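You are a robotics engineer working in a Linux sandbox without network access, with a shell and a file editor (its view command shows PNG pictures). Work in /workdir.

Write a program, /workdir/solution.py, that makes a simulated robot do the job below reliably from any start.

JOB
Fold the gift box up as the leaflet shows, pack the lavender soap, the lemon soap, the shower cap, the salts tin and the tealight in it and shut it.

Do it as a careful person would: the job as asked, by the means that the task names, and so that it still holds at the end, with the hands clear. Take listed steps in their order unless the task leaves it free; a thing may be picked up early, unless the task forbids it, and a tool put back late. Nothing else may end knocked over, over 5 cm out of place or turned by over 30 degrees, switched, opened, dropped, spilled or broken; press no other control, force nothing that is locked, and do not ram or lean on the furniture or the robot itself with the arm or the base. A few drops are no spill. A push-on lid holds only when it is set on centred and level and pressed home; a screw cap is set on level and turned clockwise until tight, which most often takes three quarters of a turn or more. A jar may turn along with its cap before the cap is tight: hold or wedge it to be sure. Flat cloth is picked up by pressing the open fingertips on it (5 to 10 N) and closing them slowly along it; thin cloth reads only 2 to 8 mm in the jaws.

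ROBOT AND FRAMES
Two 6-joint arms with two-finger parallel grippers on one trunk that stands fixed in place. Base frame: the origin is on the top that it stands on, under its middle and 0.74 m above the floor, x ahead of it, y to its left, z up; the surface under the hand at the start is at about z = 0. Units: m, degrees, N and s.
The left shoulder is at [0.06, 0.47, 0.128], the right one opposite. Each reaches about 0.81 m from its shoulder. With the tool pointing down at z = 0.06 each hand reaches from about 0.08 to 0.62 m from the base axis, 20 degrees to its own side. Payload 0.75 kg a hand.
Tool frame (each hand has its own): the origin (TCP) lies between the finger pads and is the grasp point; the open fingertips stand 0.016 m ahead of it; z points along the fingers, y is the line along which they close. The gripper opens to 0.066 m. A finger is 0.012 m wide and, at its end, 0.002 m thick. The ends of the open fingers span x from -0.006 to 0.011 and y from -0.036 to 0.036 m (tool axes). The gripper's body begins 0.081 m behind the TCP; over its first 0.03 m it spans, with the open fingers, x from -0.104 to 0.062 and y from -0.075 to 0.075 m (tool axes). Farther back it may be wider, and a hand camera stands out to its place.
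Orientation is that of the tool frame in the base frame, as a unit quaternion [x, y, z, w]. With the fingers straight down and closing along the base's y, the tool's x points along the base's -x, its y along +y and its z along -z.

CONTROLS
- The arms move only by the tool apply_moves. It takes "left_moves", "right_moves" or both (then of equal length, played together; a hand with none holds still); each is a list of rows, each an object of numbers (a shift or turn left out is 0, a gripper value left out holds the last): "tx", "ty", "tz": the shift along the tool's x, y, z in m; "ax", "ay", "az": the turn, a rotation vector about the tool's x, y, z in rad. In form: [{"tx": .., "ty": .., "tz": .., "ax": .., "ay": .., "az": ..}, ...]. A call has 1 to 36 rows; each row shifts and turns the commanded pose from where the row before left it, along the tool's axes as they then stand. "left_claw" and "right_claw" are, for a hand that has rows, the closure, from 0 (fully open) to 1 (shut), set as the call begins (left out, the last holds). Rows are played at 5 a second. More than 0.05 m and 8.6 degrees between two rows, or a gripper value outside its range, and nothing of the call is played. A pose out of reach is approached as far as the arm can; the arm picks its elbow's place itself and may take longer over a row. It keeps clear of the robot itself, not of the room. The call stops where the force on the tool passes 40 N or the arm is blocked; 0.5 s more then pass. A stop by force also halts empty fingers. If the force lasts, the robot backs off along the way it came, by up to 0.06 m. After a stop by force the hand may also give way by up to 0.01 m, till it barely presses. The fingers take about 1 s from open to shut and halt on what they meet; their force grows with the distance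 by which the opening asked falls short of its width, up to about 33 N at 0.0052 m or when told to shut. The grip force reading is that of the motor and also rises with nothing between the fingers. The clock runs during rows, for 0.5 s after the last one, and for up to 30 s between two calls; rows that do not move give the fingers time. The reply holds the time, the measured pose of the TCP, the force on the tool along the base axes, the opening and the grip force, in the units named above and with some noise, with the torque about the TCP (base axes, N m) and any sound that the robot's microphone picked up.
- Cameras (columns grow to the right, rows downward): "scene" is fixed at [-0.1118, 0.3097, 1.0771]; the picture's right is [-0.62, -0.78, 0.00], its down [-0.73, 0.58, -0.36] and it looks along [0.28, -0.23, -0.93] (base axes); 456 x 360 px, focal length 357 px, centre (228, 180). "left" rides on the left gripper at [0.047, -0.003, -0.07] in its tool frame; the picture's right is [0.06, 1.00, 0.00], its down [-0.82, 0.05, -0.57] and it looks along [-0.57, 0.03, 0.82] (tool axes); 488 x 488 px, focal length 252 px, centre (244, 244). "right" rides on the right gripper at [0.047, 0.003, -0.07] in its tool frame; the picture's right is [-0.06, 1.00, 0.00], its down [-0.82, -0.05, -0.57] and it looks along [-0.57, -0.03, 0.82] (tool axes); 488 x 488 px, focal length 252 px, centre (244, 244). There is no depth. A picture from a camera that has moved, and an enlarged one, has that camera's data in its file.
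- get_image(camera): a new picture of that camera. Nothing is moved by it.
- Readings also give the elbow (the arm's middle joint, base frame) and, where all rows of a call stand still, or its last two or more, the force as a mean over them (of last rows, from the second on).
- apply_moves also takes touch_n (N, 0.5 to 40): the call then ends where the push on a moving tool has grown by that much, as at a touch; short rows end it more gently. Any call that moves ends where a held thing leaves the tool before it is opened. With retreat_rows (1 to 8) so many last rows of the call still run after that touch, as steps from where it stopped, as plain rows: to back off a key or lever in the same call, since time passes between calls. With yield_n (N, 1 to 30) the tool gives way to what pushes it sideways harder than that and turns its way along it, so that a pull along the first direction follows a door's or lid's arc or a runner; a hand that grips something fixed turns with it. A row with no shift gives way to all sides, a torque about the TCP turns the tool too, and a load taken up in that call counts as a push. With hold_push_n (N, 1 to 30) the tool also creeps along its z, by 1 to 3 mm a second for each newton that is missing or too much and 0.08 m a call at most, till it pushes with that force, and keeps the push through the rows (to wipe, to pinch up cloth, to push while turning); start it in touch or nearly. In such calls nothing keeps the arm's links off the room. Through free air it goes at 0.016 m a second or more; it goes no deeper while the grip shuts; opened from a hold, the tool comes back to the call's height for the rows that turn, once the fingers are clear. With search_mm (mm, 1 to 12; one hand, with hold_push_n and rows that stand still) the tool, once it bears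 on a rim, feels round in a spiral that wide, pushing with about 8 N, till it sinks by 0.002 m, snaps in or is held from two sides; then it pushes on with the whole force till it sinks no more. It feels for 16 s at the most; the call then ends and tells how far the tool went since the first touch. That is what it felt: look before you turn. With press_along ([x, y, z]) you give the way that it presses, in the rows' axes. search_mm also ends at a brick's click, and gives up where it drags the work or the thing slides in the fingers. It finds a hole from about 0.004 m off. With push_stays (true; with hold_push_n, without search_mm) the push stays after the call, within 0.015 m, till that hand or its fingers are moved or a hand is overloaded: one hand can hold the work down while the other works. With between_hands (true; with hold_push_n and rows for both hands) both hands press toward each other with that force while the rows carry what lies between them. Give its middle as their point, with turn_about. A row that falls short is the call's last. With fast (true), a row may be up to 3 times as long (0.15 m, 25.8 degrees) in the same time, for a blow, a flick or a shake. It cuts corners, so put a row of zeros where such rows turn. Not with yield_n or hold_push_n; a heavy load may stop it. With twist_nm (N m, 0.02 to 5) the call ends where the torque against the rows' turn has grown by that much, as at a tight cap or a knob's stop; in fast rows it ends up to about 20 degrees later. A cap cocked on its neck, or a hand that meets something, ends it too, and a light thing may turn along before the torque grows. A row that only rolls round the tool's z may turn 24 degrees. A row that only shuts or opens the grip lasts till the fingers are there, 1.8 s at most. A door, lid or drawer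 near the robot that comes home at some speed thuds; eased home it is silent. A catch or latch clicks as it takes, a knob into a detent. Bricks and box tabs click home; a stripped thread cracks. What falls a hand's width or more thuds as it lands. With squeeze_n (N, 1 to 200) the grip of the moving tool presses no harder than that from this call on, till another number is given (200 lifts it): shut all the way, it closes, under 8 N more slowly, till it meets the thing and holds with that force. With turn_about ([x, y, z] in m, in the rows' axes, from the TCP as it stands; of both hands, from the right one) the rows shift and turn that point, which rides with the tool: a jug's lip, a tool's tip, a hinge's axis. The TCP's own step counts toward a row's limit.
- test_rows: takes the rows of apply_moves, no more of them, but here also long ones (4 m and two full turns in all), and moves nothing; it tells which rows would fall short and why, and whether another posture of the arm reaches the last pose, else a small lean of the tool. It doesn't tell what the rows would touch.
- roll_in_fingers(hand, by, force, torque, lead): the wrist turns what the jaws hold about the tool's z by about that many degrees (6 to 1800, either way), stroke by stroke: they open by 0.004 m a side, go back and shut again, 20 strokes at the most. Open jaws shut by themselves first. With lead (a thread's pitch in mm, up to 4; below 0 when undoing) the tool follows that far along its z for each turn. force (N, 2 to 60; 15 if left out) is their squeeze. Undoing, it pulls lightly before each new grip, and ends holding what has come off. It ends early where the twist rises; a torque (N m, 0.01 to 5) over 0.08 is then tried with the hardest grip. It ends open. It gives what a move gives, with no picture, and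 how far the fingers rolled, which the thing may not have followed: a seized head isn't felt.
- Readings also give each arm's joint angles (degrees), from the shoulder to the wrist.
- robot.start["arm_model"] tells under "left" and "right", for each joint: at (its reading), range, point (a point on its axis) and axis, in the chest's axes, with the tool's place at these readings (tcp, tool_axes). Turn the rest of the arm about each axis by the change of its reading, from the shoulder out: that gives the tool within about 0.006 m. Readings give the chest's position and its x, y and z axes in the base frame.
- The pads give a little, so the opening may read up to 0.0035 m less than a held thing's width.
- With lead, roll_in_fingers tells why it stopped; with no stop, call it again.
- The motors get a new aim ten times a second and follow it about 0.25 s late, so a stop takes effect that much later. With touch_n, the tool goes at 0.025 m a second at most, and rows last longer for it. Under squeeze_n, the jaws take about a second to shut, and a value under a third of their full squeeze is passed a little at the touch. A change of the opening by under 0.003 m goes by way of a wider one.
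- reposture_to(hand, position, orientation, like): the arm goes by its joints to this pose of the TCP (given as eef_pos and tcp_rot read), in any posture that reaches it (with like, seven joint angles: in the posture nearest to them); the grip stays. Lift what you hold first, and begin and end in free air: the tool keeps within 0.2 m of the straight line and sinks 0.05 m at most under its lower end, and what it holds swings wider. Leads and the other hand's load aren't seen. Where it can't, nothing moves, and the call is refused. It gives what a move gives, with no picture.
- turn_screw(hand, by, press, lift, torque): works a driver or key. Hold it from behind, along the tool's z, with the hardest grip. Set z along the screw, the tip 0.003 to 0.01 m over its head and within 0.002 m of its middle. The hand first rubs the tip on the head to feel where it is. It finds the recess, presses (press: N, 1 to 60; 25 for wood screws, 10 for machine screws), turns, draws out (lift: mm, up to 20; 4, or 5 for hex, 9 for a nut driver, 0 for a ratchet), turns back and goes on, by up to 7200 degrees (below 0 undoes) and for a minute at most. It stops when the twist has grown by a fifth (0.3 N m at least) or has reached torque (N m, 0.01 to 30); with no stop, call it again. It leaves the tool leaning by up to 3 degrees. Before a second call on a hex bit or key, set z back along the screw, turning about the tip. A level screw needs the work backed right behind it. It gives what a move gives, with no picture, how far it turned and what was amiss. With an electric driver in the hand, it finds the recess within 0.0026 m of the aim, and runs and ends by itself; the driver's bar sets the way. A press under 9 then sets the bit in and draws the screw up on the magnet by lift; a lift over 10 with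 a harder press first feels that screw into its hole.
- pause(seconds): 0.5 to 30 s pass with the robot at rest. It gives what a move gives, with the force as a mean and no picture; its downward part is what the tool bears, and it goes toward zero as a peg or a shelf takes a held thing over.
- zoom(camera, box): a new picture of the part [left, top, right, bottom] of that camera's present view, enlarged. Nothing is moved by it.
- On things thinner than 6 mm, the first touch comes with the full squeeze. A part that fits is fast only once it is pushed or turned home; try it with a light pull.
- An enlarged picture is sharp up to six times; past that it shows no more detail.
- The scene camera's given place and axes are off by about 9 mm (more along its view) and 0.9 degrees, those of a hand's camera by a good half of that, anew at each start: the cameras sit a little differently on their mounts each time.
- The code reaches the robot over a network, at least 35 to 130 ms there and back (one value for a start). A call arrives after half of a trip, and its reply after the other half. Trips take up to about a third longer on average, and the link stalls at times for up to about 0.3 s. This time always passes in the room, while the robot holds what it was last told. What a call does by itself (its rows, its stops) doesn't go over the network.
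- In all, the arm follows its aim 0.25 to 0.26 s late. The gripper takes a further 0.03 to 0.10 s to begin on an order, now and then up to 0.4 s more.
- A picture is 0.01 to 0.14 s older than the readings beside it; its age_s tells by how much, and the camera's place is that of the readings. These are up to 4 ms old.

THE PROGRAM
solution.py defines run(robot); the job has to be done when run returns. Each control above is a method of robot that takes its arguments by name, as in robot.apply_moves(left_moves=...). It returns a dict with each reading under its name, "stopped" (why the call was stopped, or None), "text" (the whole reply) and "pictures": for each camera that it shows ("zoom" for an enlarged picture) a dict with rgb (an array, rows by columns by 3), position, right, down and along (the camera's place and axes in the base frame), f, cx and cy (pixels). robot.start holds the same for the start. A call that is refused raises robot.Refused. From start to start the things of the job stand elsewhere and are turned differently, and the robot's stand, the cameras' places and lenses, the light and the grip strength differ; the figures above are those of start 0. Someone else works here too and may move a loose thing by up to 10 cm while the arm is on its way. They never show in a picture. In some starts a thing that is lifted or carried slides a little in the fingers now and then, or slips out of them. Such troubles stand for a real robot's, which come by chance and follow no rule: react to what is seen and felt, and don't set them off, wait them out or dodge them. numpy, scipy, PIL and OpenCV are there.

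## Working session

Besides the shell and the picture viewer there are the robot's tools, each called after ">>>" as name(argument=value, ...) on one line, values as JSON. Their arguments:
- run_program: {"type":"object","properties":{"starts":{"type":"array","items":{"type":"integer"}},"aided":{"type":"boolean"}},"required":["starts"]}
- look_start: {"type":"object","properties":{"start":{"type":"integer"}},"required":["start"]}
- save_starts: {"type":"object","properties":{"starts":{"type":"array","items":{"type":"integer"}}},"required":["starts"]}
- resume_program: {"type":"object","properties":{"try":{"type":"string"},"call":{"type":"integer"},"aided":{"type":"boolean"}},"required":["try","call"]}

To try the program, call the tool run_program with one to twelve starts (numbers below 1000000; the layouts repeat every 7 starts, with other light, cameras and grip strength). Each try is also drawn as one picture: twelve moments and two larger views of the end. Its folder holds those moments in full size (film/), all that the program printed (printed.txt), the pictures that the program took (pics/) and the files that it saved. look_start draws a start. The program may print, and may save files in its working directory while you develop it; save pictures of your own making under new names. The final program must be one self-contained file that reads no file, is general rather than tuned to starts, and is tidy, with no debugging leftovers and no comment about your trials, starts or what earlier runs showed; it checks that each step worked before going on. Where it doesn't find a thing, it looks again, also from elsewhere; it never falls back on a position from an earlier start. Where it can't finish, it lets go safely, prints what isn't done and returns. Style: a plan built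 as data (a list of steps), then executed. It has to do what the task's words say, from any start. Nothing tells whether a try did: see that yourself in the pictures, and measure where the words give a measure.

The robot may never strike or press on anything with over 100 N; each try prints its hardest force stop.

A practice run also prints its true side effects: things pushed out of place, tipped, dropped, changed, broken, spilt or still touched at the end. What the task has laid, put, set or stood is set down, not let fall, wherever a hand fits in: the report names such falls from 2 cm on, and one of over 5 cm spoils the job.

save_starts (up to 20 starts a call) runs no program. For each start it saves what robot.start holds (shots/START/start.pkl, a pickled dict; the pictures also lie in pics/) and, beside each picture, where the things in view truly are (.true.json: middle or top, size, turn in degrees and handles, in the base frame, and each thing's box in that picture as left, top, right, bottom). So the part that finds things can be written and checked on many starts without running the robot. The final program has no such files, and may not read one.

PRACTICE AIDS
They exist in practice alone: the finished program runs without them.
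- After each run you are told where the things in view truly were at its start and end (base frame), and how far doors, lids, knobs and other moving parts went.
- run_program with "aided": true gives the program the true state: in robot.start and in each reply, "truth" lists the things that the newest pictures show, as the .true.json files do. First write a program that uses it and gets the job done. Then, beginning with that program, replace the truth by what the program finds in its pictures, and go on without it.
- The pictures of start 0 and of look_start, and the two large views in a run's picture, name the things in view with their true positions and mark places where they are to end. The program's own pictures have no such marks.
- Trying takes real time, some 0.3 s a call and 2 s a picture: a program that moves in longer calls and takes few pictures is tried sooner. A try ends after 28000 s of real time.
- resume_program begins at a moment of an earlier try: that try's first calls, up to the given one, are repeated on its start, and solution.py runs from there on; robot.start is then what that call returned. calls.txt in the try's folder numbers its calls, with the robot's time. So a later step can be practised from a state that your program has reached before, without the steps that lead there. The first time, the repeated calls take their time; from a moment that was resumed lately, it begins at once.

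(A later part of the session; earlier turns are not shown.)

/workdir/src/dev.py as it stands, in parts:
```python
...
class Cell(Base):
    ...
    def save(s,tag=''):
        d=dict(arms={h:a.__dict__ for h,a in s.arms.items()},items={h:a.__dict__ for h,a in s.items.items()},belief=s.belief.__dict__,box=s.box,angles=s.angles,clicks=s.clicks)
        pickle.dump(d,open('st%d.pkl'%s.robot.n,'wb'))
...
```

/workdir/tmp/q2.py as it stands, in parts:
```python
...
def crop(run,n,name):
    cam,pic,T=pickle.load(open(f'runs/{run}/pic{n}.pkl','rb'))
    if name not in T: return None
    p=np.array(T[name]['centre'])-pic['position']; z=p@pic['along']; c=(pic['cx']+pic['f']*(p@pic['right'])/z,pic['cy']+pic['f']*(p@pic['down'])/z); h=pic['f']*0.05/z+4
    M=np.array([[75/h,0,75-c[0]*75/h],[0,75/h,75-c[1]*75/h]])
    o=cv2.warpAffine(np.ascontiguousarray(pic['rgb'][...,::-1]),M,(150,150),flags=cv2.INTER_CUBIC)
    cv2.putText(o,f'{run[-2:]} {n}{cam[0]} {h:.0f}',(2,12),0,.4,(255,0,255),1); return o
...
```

View /workdir/runs/099_start84/film.png

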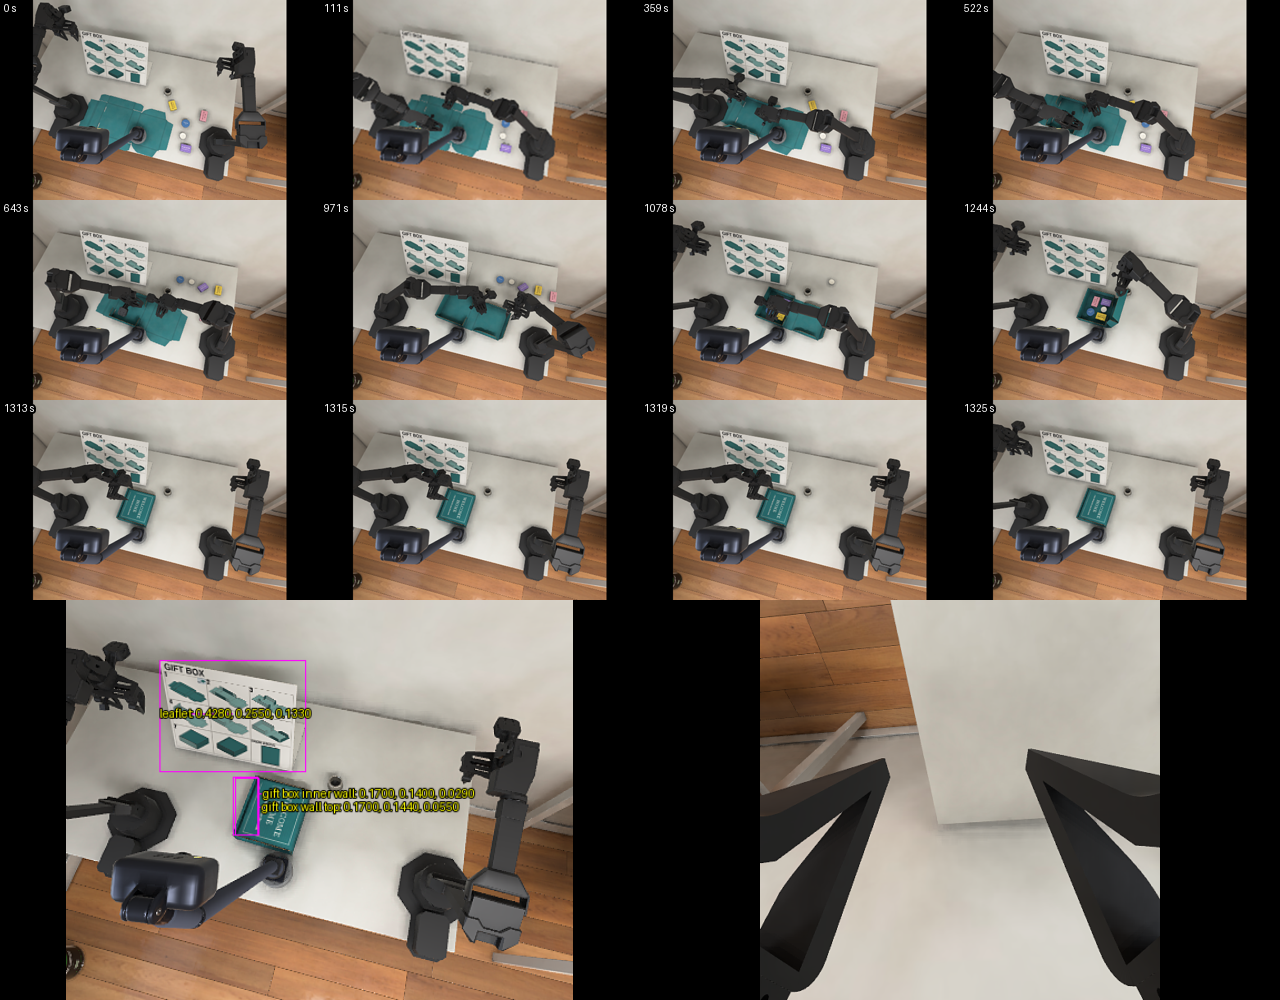

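```bash
cd /workdir; ls runs/099_start84/film; ls runs/099_start84/pics | tail -12; for s in 78 79 80 81 82 83 84 85 86 87 88 89; do echo $s $(wc -l < runs/099_start$s/calls.txt); done; grep -n "def shows_contents" -A32 solution.py; grep -n "sprung open" -B25 -A8 solution.py
```

```text
00_0s.png
01_111s.png
02_359s.png
03_522s.png
04_643s.png
05_971s.png
06_1078s.png
07_1244s.png
08_1313s.png
09_1315s.png
10_1319s.png
11_1325s.png
665_scene.json
665_scene.png
666_scene.json
666_scene.png
667_scene.json
667_scene.png
668_scene.json
668_scene.png
669_scene.json
669_scene.png
670_scene.json
670_scene.png
78 460
79 686
80 511
81 549
82 601
83 584
84 634
85 721
86 714
87 570
88 567
89 714
2505:    def shows_contents(self, hand):
2506-        """Whether a hand's camera sees the colours of items inside the box."""
2507-        view = self.screened(self.shoot(hand))
2508-        uv = view.project(apply(self.box, np.mgrid[-0.085:0.085:0.004, -0.07:0.085:0.004, 0.023:0.024].reshape(3, -1).T))
2509-        return sum((sample(likeness(view, item) * view.clear, uv) > 0.6).sum() for item in self.items.values() if item.hue) > 30
2510-
2511-    def search(self, item):
2512-        """Look for an item that is not where it was: near by from where the hands are, then all over the table."""
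2513-        card = apply(self.box, card_points(self.angles))
2514-        for swing in [None] * (item.pose is not None) + [0, 20]:
2515-            views = [self.shoot(camera) for camera in ("scene", *SIGN)] if swing is None else self.look_round(swing)
2516-            for view in views:
2517-                self.screened(view).hide(with_radii(card[card[:, 2] > 0.03], 0.01))
2518-            if self.find(item, views, self.free & stamp(item.balls, 0.1) if swing is None else self.free):
2519-                return
2520-        item.pose = None
2521-        raise Trouble("the %s is not to be found" % item.name)
2522-
2523-    def spot(self, hand, item):
2524-        """Make sure of an item's place with the camera of a hand that is over it."""
2525-        view = self.screened(self.shoot(hand))
2526-        self.belief.blur(BOX, (0.002, 0.002, 0.7))
2527-        self.adopt(self.belief.after([view], self.chance).belief)
2528-        if not self.sees(item, self.screened(view), (0.018, 0.018, 20, 0)):
2529-            self.search(item)
2530-            self.sees(item, view, (0.01, 0.01, 8, 0), 0.3)
2531-        return view
2532-
2533-    def take_stock(self):
2534-        """Make sure that each item is truly to be seen where it is believed to lie."""
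2535-        view = None
2536-        for item in self.placed():
2537-            if view is None or not self.sees(item, view, (0.012, 0.012, 15, 0), 0.75):
1714-    team.guide([flap_pose(guard, lid, flap, off) for off in (0.02, 0.01, 0.004, 0)])
1715-    for pairs in steps(8, (lid, flap), (lid + 2, top)), steps(3, (lid + 2, top), (80, top)):
1716-        team.guide([flap_pose(guard, *pair) for pair in pairs], 2 * Y, hooked(*[a for a, _ in pairs]))
1717-        team.sink()
1718-    cell.expect(lid=(80, 10))
1719-    team.guide([pose((0, *shift)) @ flap_pose(guard, 80, top) for shift in ((-0.001, 0), (-0.005, 0.002), (-0.012, 0.01))],
1720-               work=hooked(82, 84, 85))
1721-
1722-
1723-def tuck_lid(team, fold):
1724-    """Get the flap in behind the front wall, unless it is there already, and press the lid home."""
1725-    cell, way, guard = team.cell, team.work.way, team.hold.way
1726-    home = press_pose(guard, on_lid(guard, 90, 90, 0.15))
1727-    if cell.angles["lid"] < 78:
1728-        steer_flap(team, (cell.angles["back"], cell.angles["lid"]), fold.top)
1729-    else:
1730-        team.lead([pose(shift * Y) @ hook_pose(way, 90, 82) for shift in (0.06, 0.045, 0.03, 0.015, 0)])
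1731-    team.guide([pose((0, -0.035, 0.05)) @ home, raised(home, 0.05)])
1732-    team.guide([raised(home, height) for height in (0.035, 0.025, 0.015, 0.007, 0)], -(4 + 4 * min(cell.setbacks, 2)) * Z)
1733-    team.lead([pose(vec(0, 0.6, 1) * height) @ hook_pose(way, 90, 87) for height in (0.01, 0.03, 0.06)])
1734-    cell.wait(fold.dwell)
1735-    team.guide([pose(vec(0, -0.8, 1) * height) @ home for height in (0.004, 0.02, 0.05, 0.09)])
1736-    cell.jaws(team.holder, OPEN, 4)
1737-    if cell.shows_contents(team.holder):
1738-        cell.expect(back=(60, 10), lid=(52, 10), flap=(55, 20))
1739:        raise Trouble("the lid has sprung open")
1740-    team.look_on(back=(88, 3), lid=(92, 6), flap=(87, 3))
1741-
1742-
1743-# ---------------------------------------------------------------- pictures
1744-def ramp(values, low, high):
1745-    return np.clip((values - low) / (high - low), 0, 1)
1746-
1747-
```

```bash
cd /workdir; grep -n "def grasp_costs" -A45 solution.py; grep -n "def pull" -A60 solution.py; grep -n "def takers" -A25 solution.py
```

```text
1077:def grasp_costs(cell, hand, item, places, width):
1078-    """For each place of an item and each grasp: what it costs this hand among the other things."""
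1079-    costs = GRASPS.costs(cell, hand, places, 0.003)
1080-    good = np.isfinite(costs)
1081-    a = hand_balls((places[:, None] @ GRASPS.keys[:, 1])[good], width)
1082-    card = apply(cell.box, card_points(cell.angles))
1083-    card = card[card[:, 2] > 0.008]
1084-    room = np.minimum(gap(a, cell.item_balls(item)), 2 * point_gap(a, card))
1085-    costs[good] += np.where(room > -0.012, 150 * np.maximum(0.006 - room, 0), np.inf)
1086-    astride = (np.abs(apply(np.linalg.inv(places), card)[..., :2]) < vec(item.size[0], width) / 2 + 0.005).all(-1).any(-1)
1087-    return np.where(astride[:, None], np.inf, costs)
1088-
1089-
1090-def handiness(cell, hand, item, places):
1091-    """For each place of an item, what it costs this hand to take it from there with upright fingers."""
1092-    stances = places[:, None] @ item.turns
1093-    return grasp_costs(cell, hand, item, stances.reshape(-1, 4, 4), OPEN)[:, UPRIGHT].reshape(len(places), -1).min(1)
1094-
1095-
1096-def takers(cell, item):
1097-    return [hand for hand in SIGN if np.isfinite(handiness(cell, hand, item, item.pose[None])[0])]
1098-
1099-
1100-def elbow_room(cell, item, spots):
1101-    """For each spot, how much room an item has there."""
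1102-    a = with_radii(spots[:, None] * (1, 1, 0) + 0.01 * Z, np.linalg.norm(item.rim, axis=1).max())
1103-    return np.min([lookup(cell.ground.table, spots) - 0.04, cell.ground.gap(a) - 0.01, gap(a, cell.item_balls(item)),
1104-                   point_gap(a, apply(cell.box, card_points(cell.angles)))]
1105-                  + [post_gap(a, *plinth, 1) for plinth in PLINTHS], 0)
1106-
1107-
1108-def ways_out(cell, item):
1109-    """Places to which an item that cannot be grasped where it lies can be drawn, and what taking it from there costs."""
1110-    shifts = np.array([length * turn(2, heading) @ X for length in (0.035, 0.06, 0.09) for heading in range(0, 360, 15)])
1111-    rooms = np.array([elbow_room(cell, item, item.pose[:3, 3] + share * shifts) for share in (0, 0.33, 0.66, 1)])
1112-    places = pose(np.r_[[NONE], shifts[rooms.min(0) > np.minimum(rooms[0], 0) - 0.004]]) @ item.pose
1113-    return places, np.min([handiness(cell, hand, item, places) for hand in SIGN], 0)
1114-
1115-
1116-def pull(cell, item, places, extra):
1117-    """With shut fingertips on its top, draw an item from the first of some places to the best of them."""
1118-    tips = pressing([item.size[2] * Z])
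1119-    card = apply(cell.box, card_points(cell.angles))
1120-    a = hand_balls(places[:, None] @ tips.keys[:, 1], 0)
1121-    clear = np.minimum(gap(a, cell.item_balls(item)), point_gap(a, card)) > 0
1122-    costs = np.array([np.where(clear, tips.costs(cell, hand, places, 0.004), np.inf) for hand in SIGN])
1116:def pull(cell, item, places, extra):
1117-    """With shut fingertips on its top, draw an item from the first of some places to the best of them."""
1118-    tips = pressing([item.size[2] * Z])
1119-    card = apply(cell.box, card_points(cell.angles))
1120-    a = hand_balls(places[:, None] @ tips.keys[:, 1], 0)
1121-    clear = np.minimum(gap(a, cell.item_balls(item)), point_gap(a, card)) > 0
1122-    costs = np.array([np.where(clear, tips.costs(cell, hand, places, 0.004), np.inf) for hand in SIGN])
1123-    total = costs[:, :1] + costs + extra[:, None] + 30 * np.linalg.norm(places[:, :3, 3] - item.pose[:3, 3], axis=1)[:, None]
1124-    if not np.isfinite(total.min()):
1125-        raise Trouble("no way to get at the " + item.name)
1126-    h, p, t = np.unravel_index(total.argmin(), total.shape)
1127-    hand, before, tip = list(SIGN)[h], item.pose, tips.keys[t, 1]
1128-    hover, shift = raised(before @ tip, 0.05), places[p, :3, 3] - before[:3, 3]
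1129-    cell.travel(hand, hover, 0.045)
1130-    cell.spot(hand, item)
1131-    if close_to(before, item.pose, 0.015, 360):
1132-        touch = pose(item.pose[:3, 3], before[:3, :3]) @ tip
1133-        cell.bring({hand: (hover, 0)})
1134-        cell.jaws(hand, 0)
1135-        cell.press({hand: touch})
1136-        cell.go(hand, pose(shift) @ touch, 0.006, 2 * unit(shift) - 6 * Z)
1137-        item.pose = pose(shift) @ item.pose
1138-        cell.go(hand, raised(cell.arms[hand].aim, 0.06), 0.02)
1139-        cell.jaws(hand, 0.045)
1140-        cell.spot(hand, item)
1141-
1142-
1143-def choose_grasp(cell, item, places, extra):
1144-    """The best hand, the item's pose as it is grasped, the grasp, and the place to take it to."""
1145-    starts = item.pose @ item.turns
1146-    best, choice = np.inf, None
1147-    for hand in SIGN:
1148-        picks = grasp_costs(cell, hand, item, starts, OPEN)
1149-        if np.isfinite(picks).any():
1150-            rolls = [ik(hand, T[:, None] @ GRASPS.keys[:, 1])[..., 5] for T in (starts, places)]
1151-            total = (picks[:, None] + grasp_costs(cell, hand, item, places, item.size[1] + 0.01) + extra[:, None]
1152-                     + np.abs(rolls[0][:, None] - rolls[1]) / 600 + np.abs(rolls[0] - cell.arms[hand].q[5])[:, None] / 600)
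1153-            s, p, g = np.unravel_index(total.argmin(), total.shape)
1154-            if total[s, p, g] < best:
1155-                best, choice = total[s, p, g], (hand, starts[s], GRASPS.keys[g, 1], places[p])
1156-    if choice is None:
1157-        raise Trouble("no way to take the " + item.name)
1158-    return choice
1159-
1160-
1161-def grips(cell, hand, item):
1162-    return abs(cell.arms[hand].width - item.size[1]) < 0.007
1163-
1164-
1165-def set_down(cell, hand, item, place, grasp):
1166-    goal = place @ grasp
1167-    cell.poise({hand: goal}, 0.025, carrying=True)
1168-    cell.go(hand, goal, 0.005, -1.5 * Z, carrying=True)
1169-    cell.jaws(hand, item.size[1] + 0.01)
1170-    item.pose = place
1171-    cell.go(hand, raised(goal, 0.065), 0.02)
1172-
1173-
1174-def carry(cell, item, places, extra, boxed=False):
1175-    """Take an item to the best of some places and set it down there; if that fails, put it back or find it again."""
1176-    cell.let_up()
1096:def takers(cell, item):
1097-    return [hand for hand in SIGN if np.isfinite(handiness(cell, hand, item, item.pose[None])[0])]
1098-
1099-
1100-def elbow_room(cell, item, spots):
1101-    """For each spot, how much room an item has there."""
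1102-    a = with_radii(spots[:, None] * (1, 1, 0) + 0.01 * Z, np.linalg.norm(item.rim, axis=1).max())
1103-    return np.min([lookup(cell.ground.table, spots) - 0.04, cell.ground.gap(a) - 0.01, gap(a, cell.item_balls(item)),
1104-                   point_gap(a, apply(cell.box, card_points(cell.angles)))]
1105-                  + [post_gap(a, *plinth, 1) for plinth in PLINTHS], 0)
1106-
1107-
1108-def ways_out(cell, item):
1109-    """Places to which an item that cannot be grasped where it lies can be drawn, and what taking it from there costs."""
1110-    shifts = np.array([length * turn(2, heading) @ X for length in (0.035, 0.06, 0.09) for heading in range(0, 360, 15)])
1111-    rooms = np.array([elbow_room(cell, item, item.pose[:3, 3] + share * shifts) for share in (0, 0.33, 0.66, 1)])
1112-    places = pose(np.r_[[NONE], shifts[rooms.min(0) > np.minimum(rooms[0], 0) - 0.004]]) @ item.pose
1113-    return places, np.min([handiness(cell, hand, item, places) for hand in SIGN], 0)
1114-
1115-
1116-def pull(cell, item, places, extra):
1117-    """With shut fingertips on its top, draw an item from the first of some places to the best of them."""
1118-    tips = pressing([item.size[2] * Z])
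1119-    card = apply(cell.box, card_points(cell.angles))
1120-    a = hand_balls(places[:, None] @ tips.keys[:, 1], 0)
1121-    clear = np.minimum(gap(a, cell.item_balls(item)), point_gap(a, card)) > 0
```

```bash
cd /workdir; cat > tmp/ends.py <<'E'
import glob
from PIL import Image, ImageDraw
S=[79,81,82,83,84,86,87,88,89,78,80,85]
out=Image.new('RGB',(4*456,3*360))
for i,s in enumerate(S):
    f=sorted(glob.glob(f'runs/099_start{s}/film/*.png'))[-1]
    im=Image.open(f).convert('RGB'); print(s,f,im.size)
    w,h=im.size
    im=im.crop((int(w*.22),int(h*.28),int(w*.72),int(h*.78))).resize((456,360),Image.LANCZOS)
    ImageDraw.Draw(im).text((4,4),str(s),fill=(255,0,0))
    out.paste(im,(i%4*456,i//4*360))
out.save('tmp/ends_scene.png')
out=Image.new('RGB',(3*488,3*488))
for i,s in enumerate(S[:9]):
    fs=sorted(glob.glob(f'runs/099_start{s}/pics/*.png'),key=lambda p:int(p.split('/')[-1].split('_')[0]))
    hs=[f for f in fs if 'scene' not in f and 'zoom' not in f]
    print(s,[f.split('/')[-1] for f in fs[-6:]],[f.split('/')[-1] for f in hs[-4:]])
    im=Image.open(hs[-1]).convert('RGB').resize((488,488))
    ImageDraw.Draw(im).text((4,4),str(s)+' '+hs[-1].split('/')[-1],fill=(255,0,0))
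    out.paste(im,(i%3*488,i//3*488))
out.save('tmp/ends_hand.png')
E
python3 tmp/ends.py; for s in 79 81 82 83 86 87 88 89; do echo "== $s"; tail -4 runs/099_start$s/printed.txt; done
```

```text
79 runs/099_start79/film/11_1388s.png (640, 400)
81 runs/099_start81/film/11_1171s.png (640, 400)
82 runs/099_start82/film/11_1273s.png (640, 400)
83 runs/099_start83/film/11_1210s.png (640, 400)
84 runs/099_start84/film/11_1325s.png (640, 400)
86 runs/099_start86/film/11_1524s.png (640, 400)
87 runs/099_start87/film/11_1201s.png (640, 400)
88 runs/099_start88/film/11_1276s.png (640, 400)
89 runs/099_start89/film/11_1473s.png (640, 400)
78 runs/099_start78/film/11_951s.png (640, 400)
80 runs/099_start80/film/11_1038s.png (640, 400)
85 runs/099_start85/film/11_1699s.png (640, 400)
79 ['694_scene.png', '697_right.png', '704_left.png', '718_left.png', '720_left.png', '724_left.png'] ['704_left.png', '718_left.png', '720_left.png', '724_left.png']
81 ['554_left.png', '555_scene.png', '559_left.png', '565_right.png', '578_right.png', '580_right.png'] ['559_left.png', '565_right.png', '578_right.png', '580_right.png']
82 ['609_scene.png', '612_right.png', '617_left.png', '631_left.png', '633_left.png', '638_left.png'] ['617_left.png', '631_left.png', '633_left.png', '638_left.png']
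83 ['596_right.png', '597_scene.png', '600_left.png', '607_right.png', '619_right.png', '621_right.png'] ['600_left.png', '607_right.png', '619_right.png', '621_right.png']
84 ['665_scene.png', '666_scene.png', '667_scene.png', '668_scene.png', '669_scene.png', '670_scene.png'] ['631_right.png', '637_left.png', '650_left.png', '656_left.png']
86 ['722_right.png', '723_scene.png', '726_right.png', '732_left.png', '745_left.png', '747_left.png'] ['726_right.png', '732_left.png', '745_left.png', '747_left.png']
87 ['579_left.png', '580_scene.png', '584_left.png', '590_right.png', '603_right.png', '605_right.png'] ['584_left.png', '590_right.png', '603_right.png', '605_right.png']
88 ['574_left.png', '575_scene.png', '578_left.png', '583_right.png', '597_right.png', '599_right.png'] ['578_left.png', '583_right.png', '597_right.png', '599_right.png']
89 ['722_right.png', '723_scene.png', '726_right.png', '732_left.png', '745_left.png', '747_left.png'] ['726_right.png', '732_left.png', '745_left.png', '747_left.png']
== 79
The box is folded, packed and shut.
== 81
The box is folded, packed and shut.
== 82
The box is folded, packed and shut.
== 83
The box is folded, packed and shut.
== 86
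The box is folded, packed and shut.
== 87
The box is folded, packed and shut.
== 88
The box is folded, packed and shut.
== 89
raise the back wall and shut the lid: a pose was out of reach
The box is folded, packed and shut.
```

View /workdir/tmp/ends_scene.png

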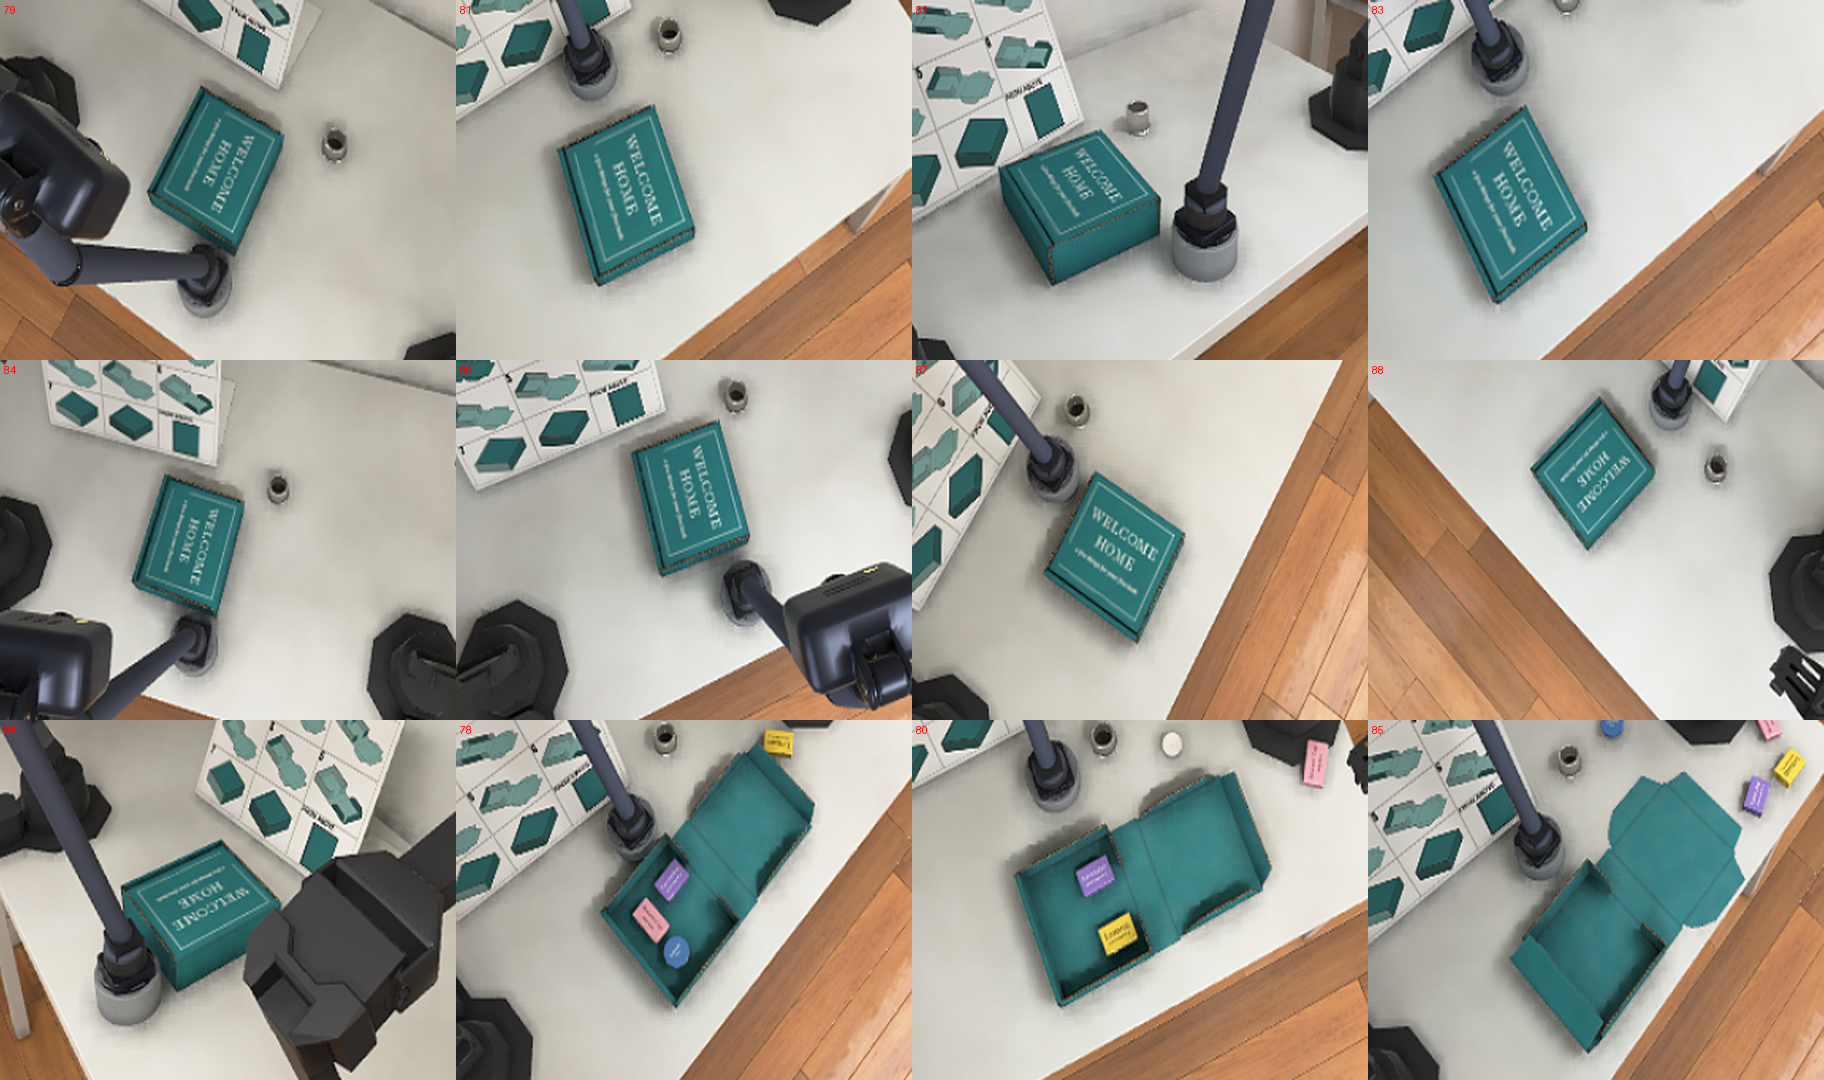

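View /workdir/tmp/ends_hand.png

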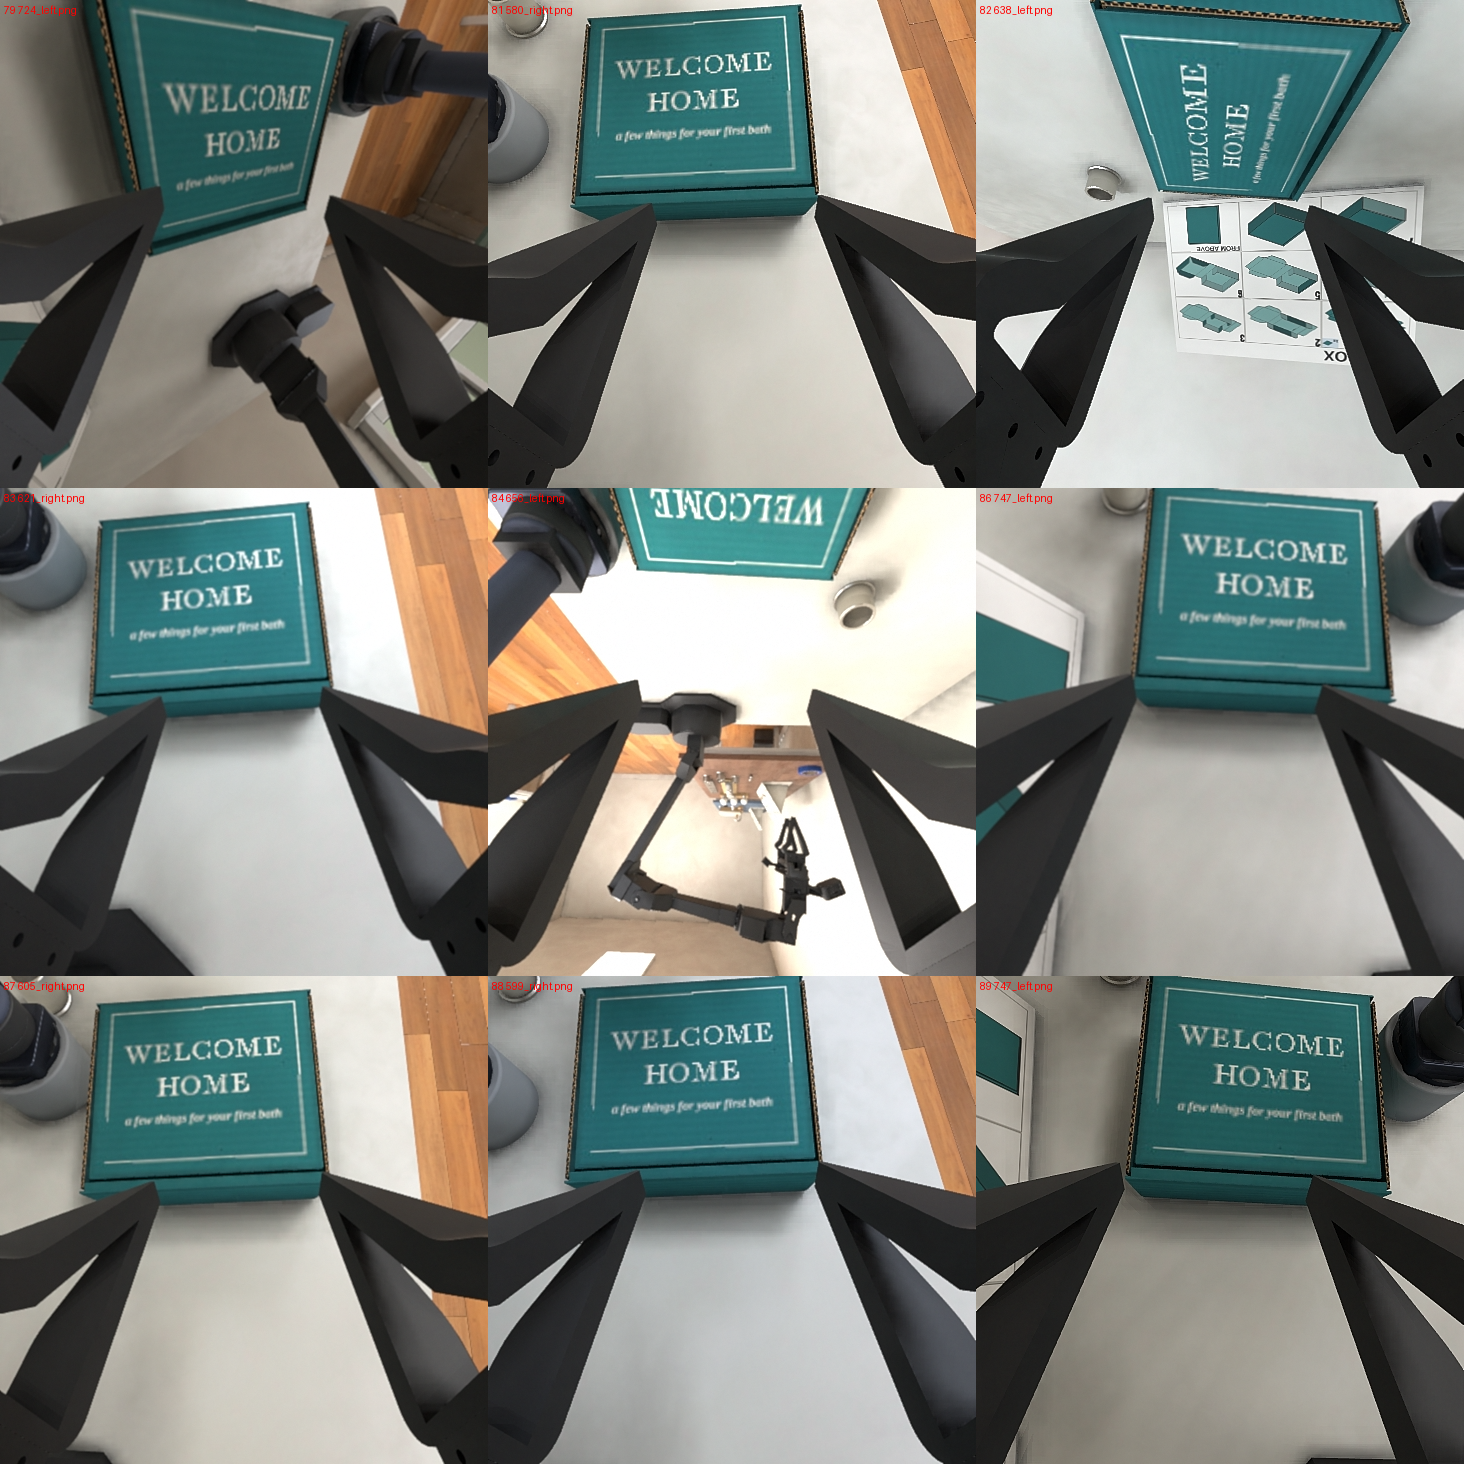

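```bash
cd /workdir; cat > tmp/ends2.py <<'E'
import glob, numpy as np, cv2
from PIL import Image, ImageDraw
S=[79,81,82,83,84,86,87,88,89]
W=250
out=Image.new('RGB',(8*W,9*W))
for i,s in enumerate(S):
    fs=sorted(glob.glob(f'runs/099_start{s}/pics/*.png'),key=lambda p:int(p.split('/')[-1].split('_')[0]))
    if s==84: fs=[f for f in fs if int(f.split('/')[-1].split('_')[0])<=656]
    for j,f in enumerate(fs[-13:-5]):
        im=Image.open(f).convert('RGB').resize((W,W),Image.LANCZOS)
        ImageDraw.Draw(im).text((4,4),str(s)+' '+f.split('/')[-1],fill=(255,0,0))
        out.paste(im,(j*W,i*W))
out.save('tmp/ends_packed.png')
E
python3 tmp/ends2.py; cmp solution.py runs/099_start89/solution.py && echo "identical to the tested file"; grep -nE "open\(|pickle|imwrite|\.save\(|truth|np\.load|start [0-9]|TODO|debug" solution.py; grep -nE "^(import|from) |print\(" solution.py; python3 -m py_compile solution.py && echo compiles
```

```text
identical to the tested file
5:import collections
6:import contextlib
7:import copy
8:import functools
9:import itertools
11:import cv2
12:import numpy as np
13:from scipy import ndimage, sparse
14:from scipy.sparse.csgraph import dijkstra
15:from scipy.spatial import cKDTree
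16:from scipy.spatial.distance import cdist
17:from scipy.spatial.transform import Rotation
2674:            print("%s: %s" % (step.title, trouble))
2692:        print("The box is folded, packed and shut.")
2694:        print("Stopped (%s). Not done: %s." % (trouble, "; ".join(step.title for step in left)))
compiles
```

View /workdir/tmp/ends_packed.png

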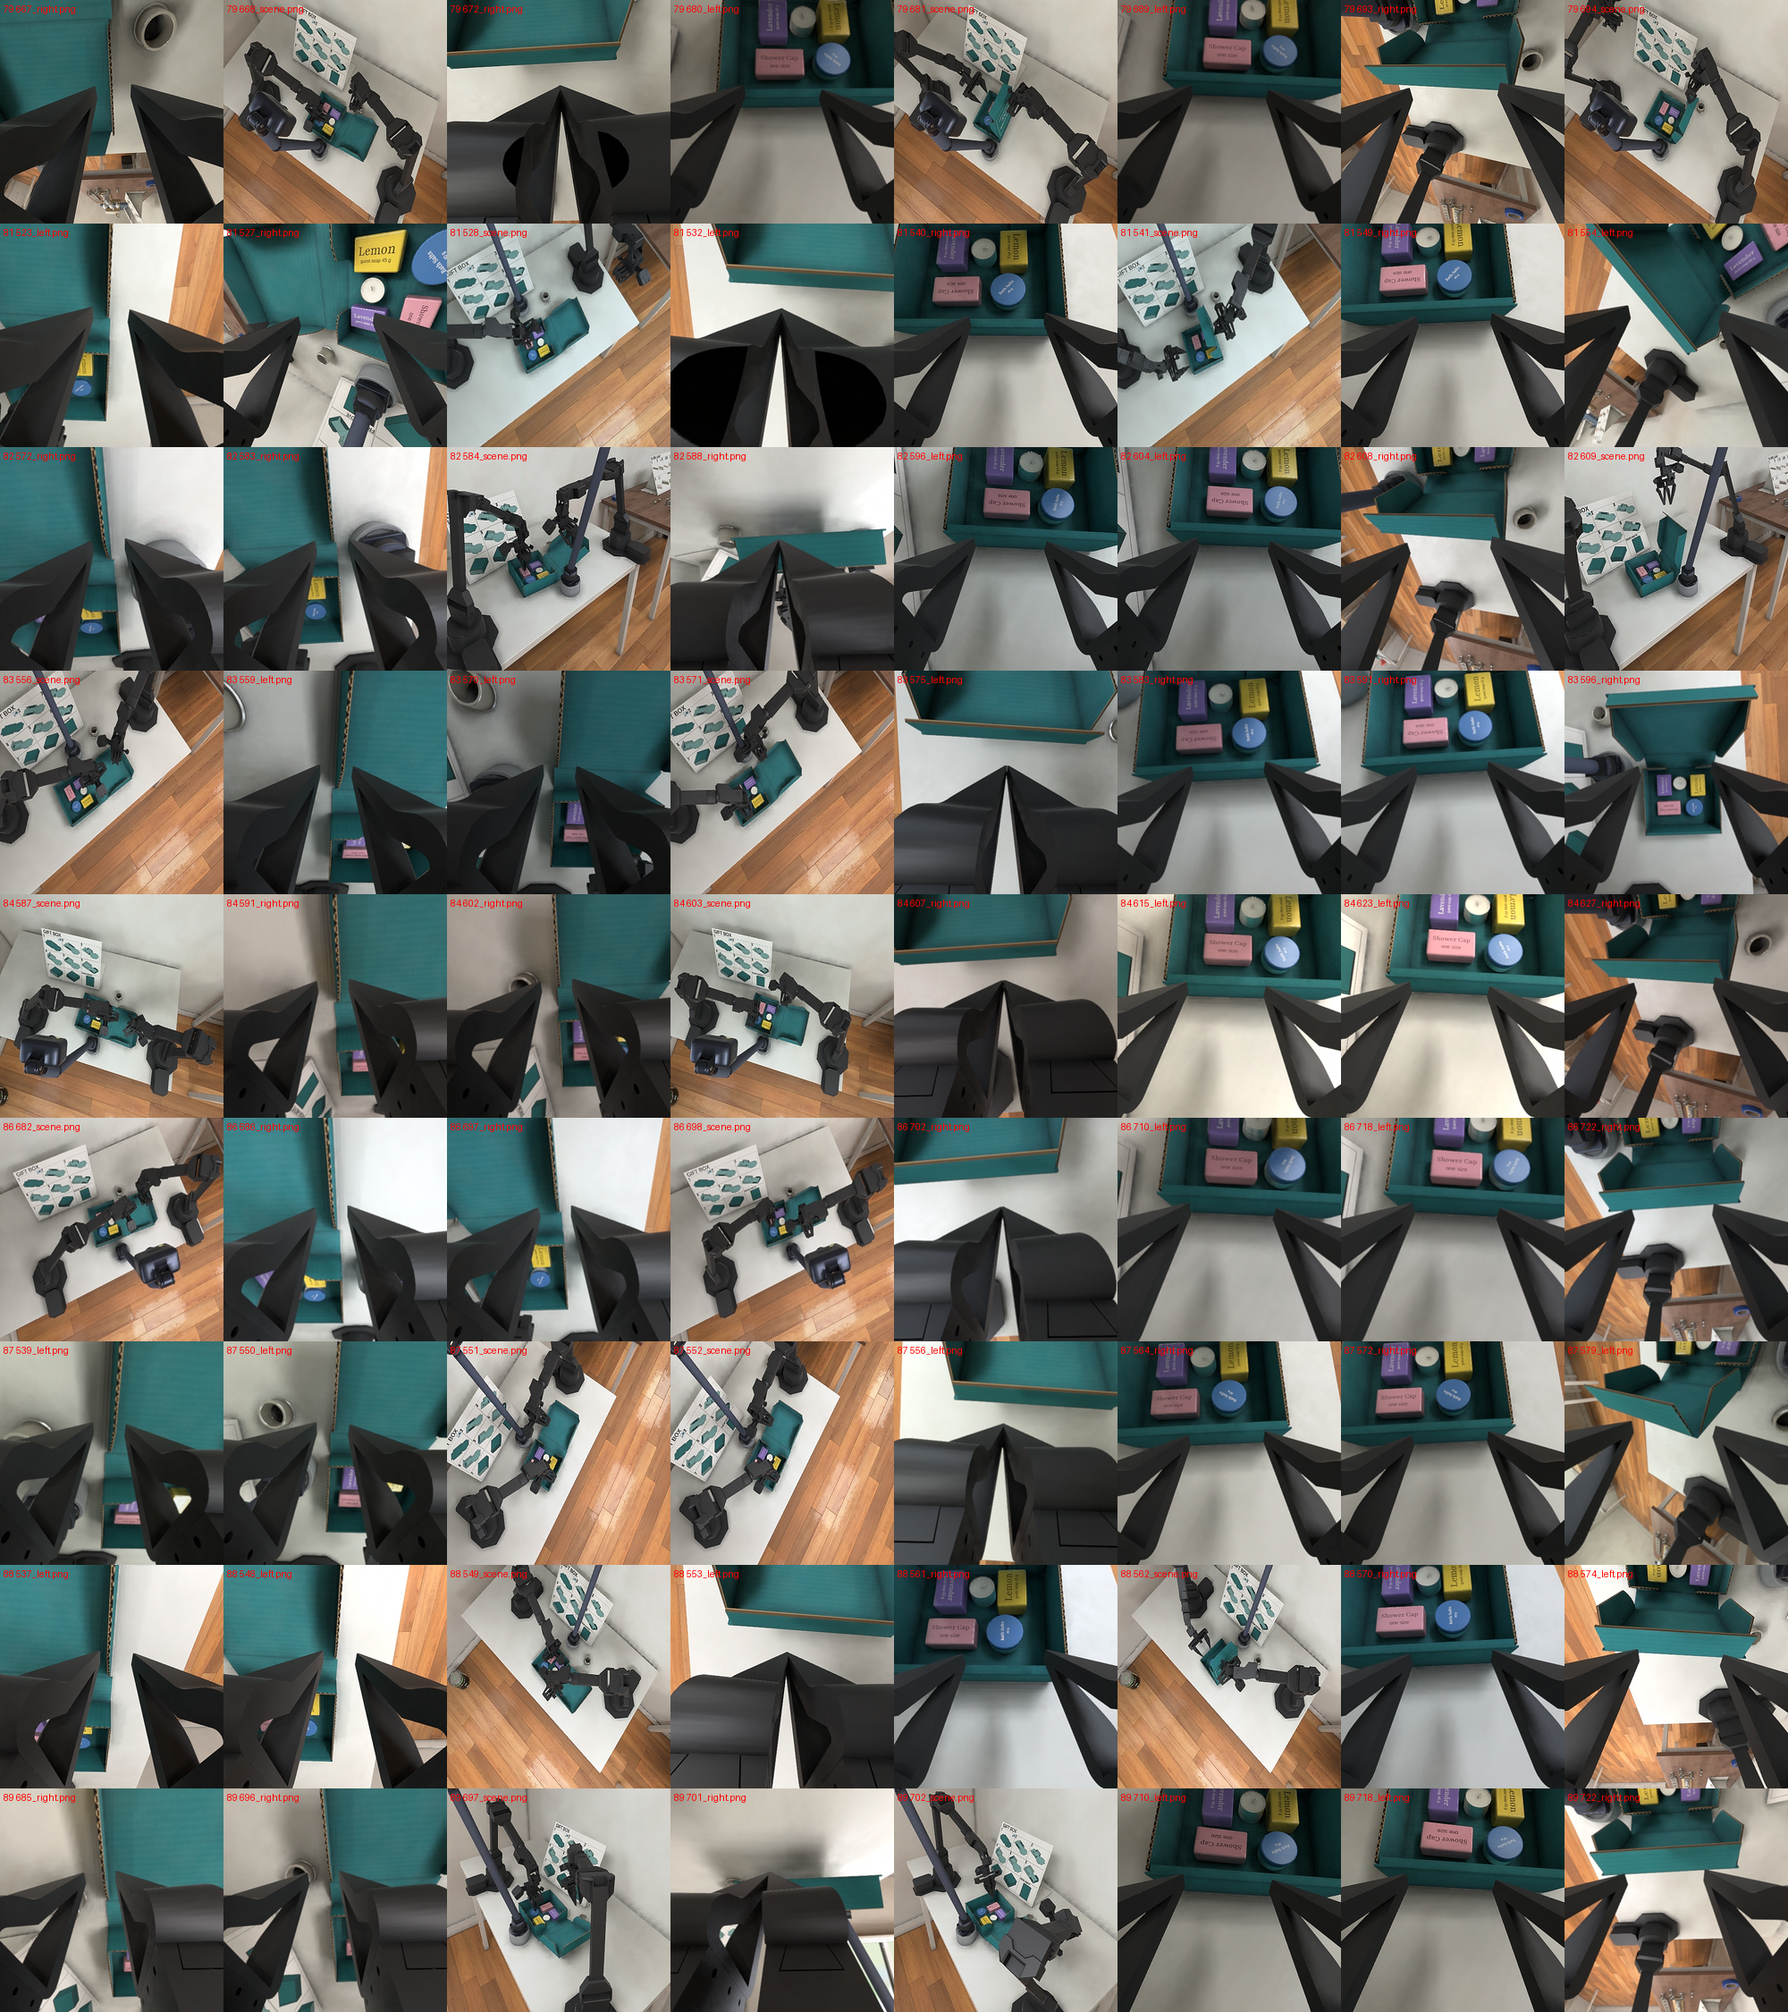

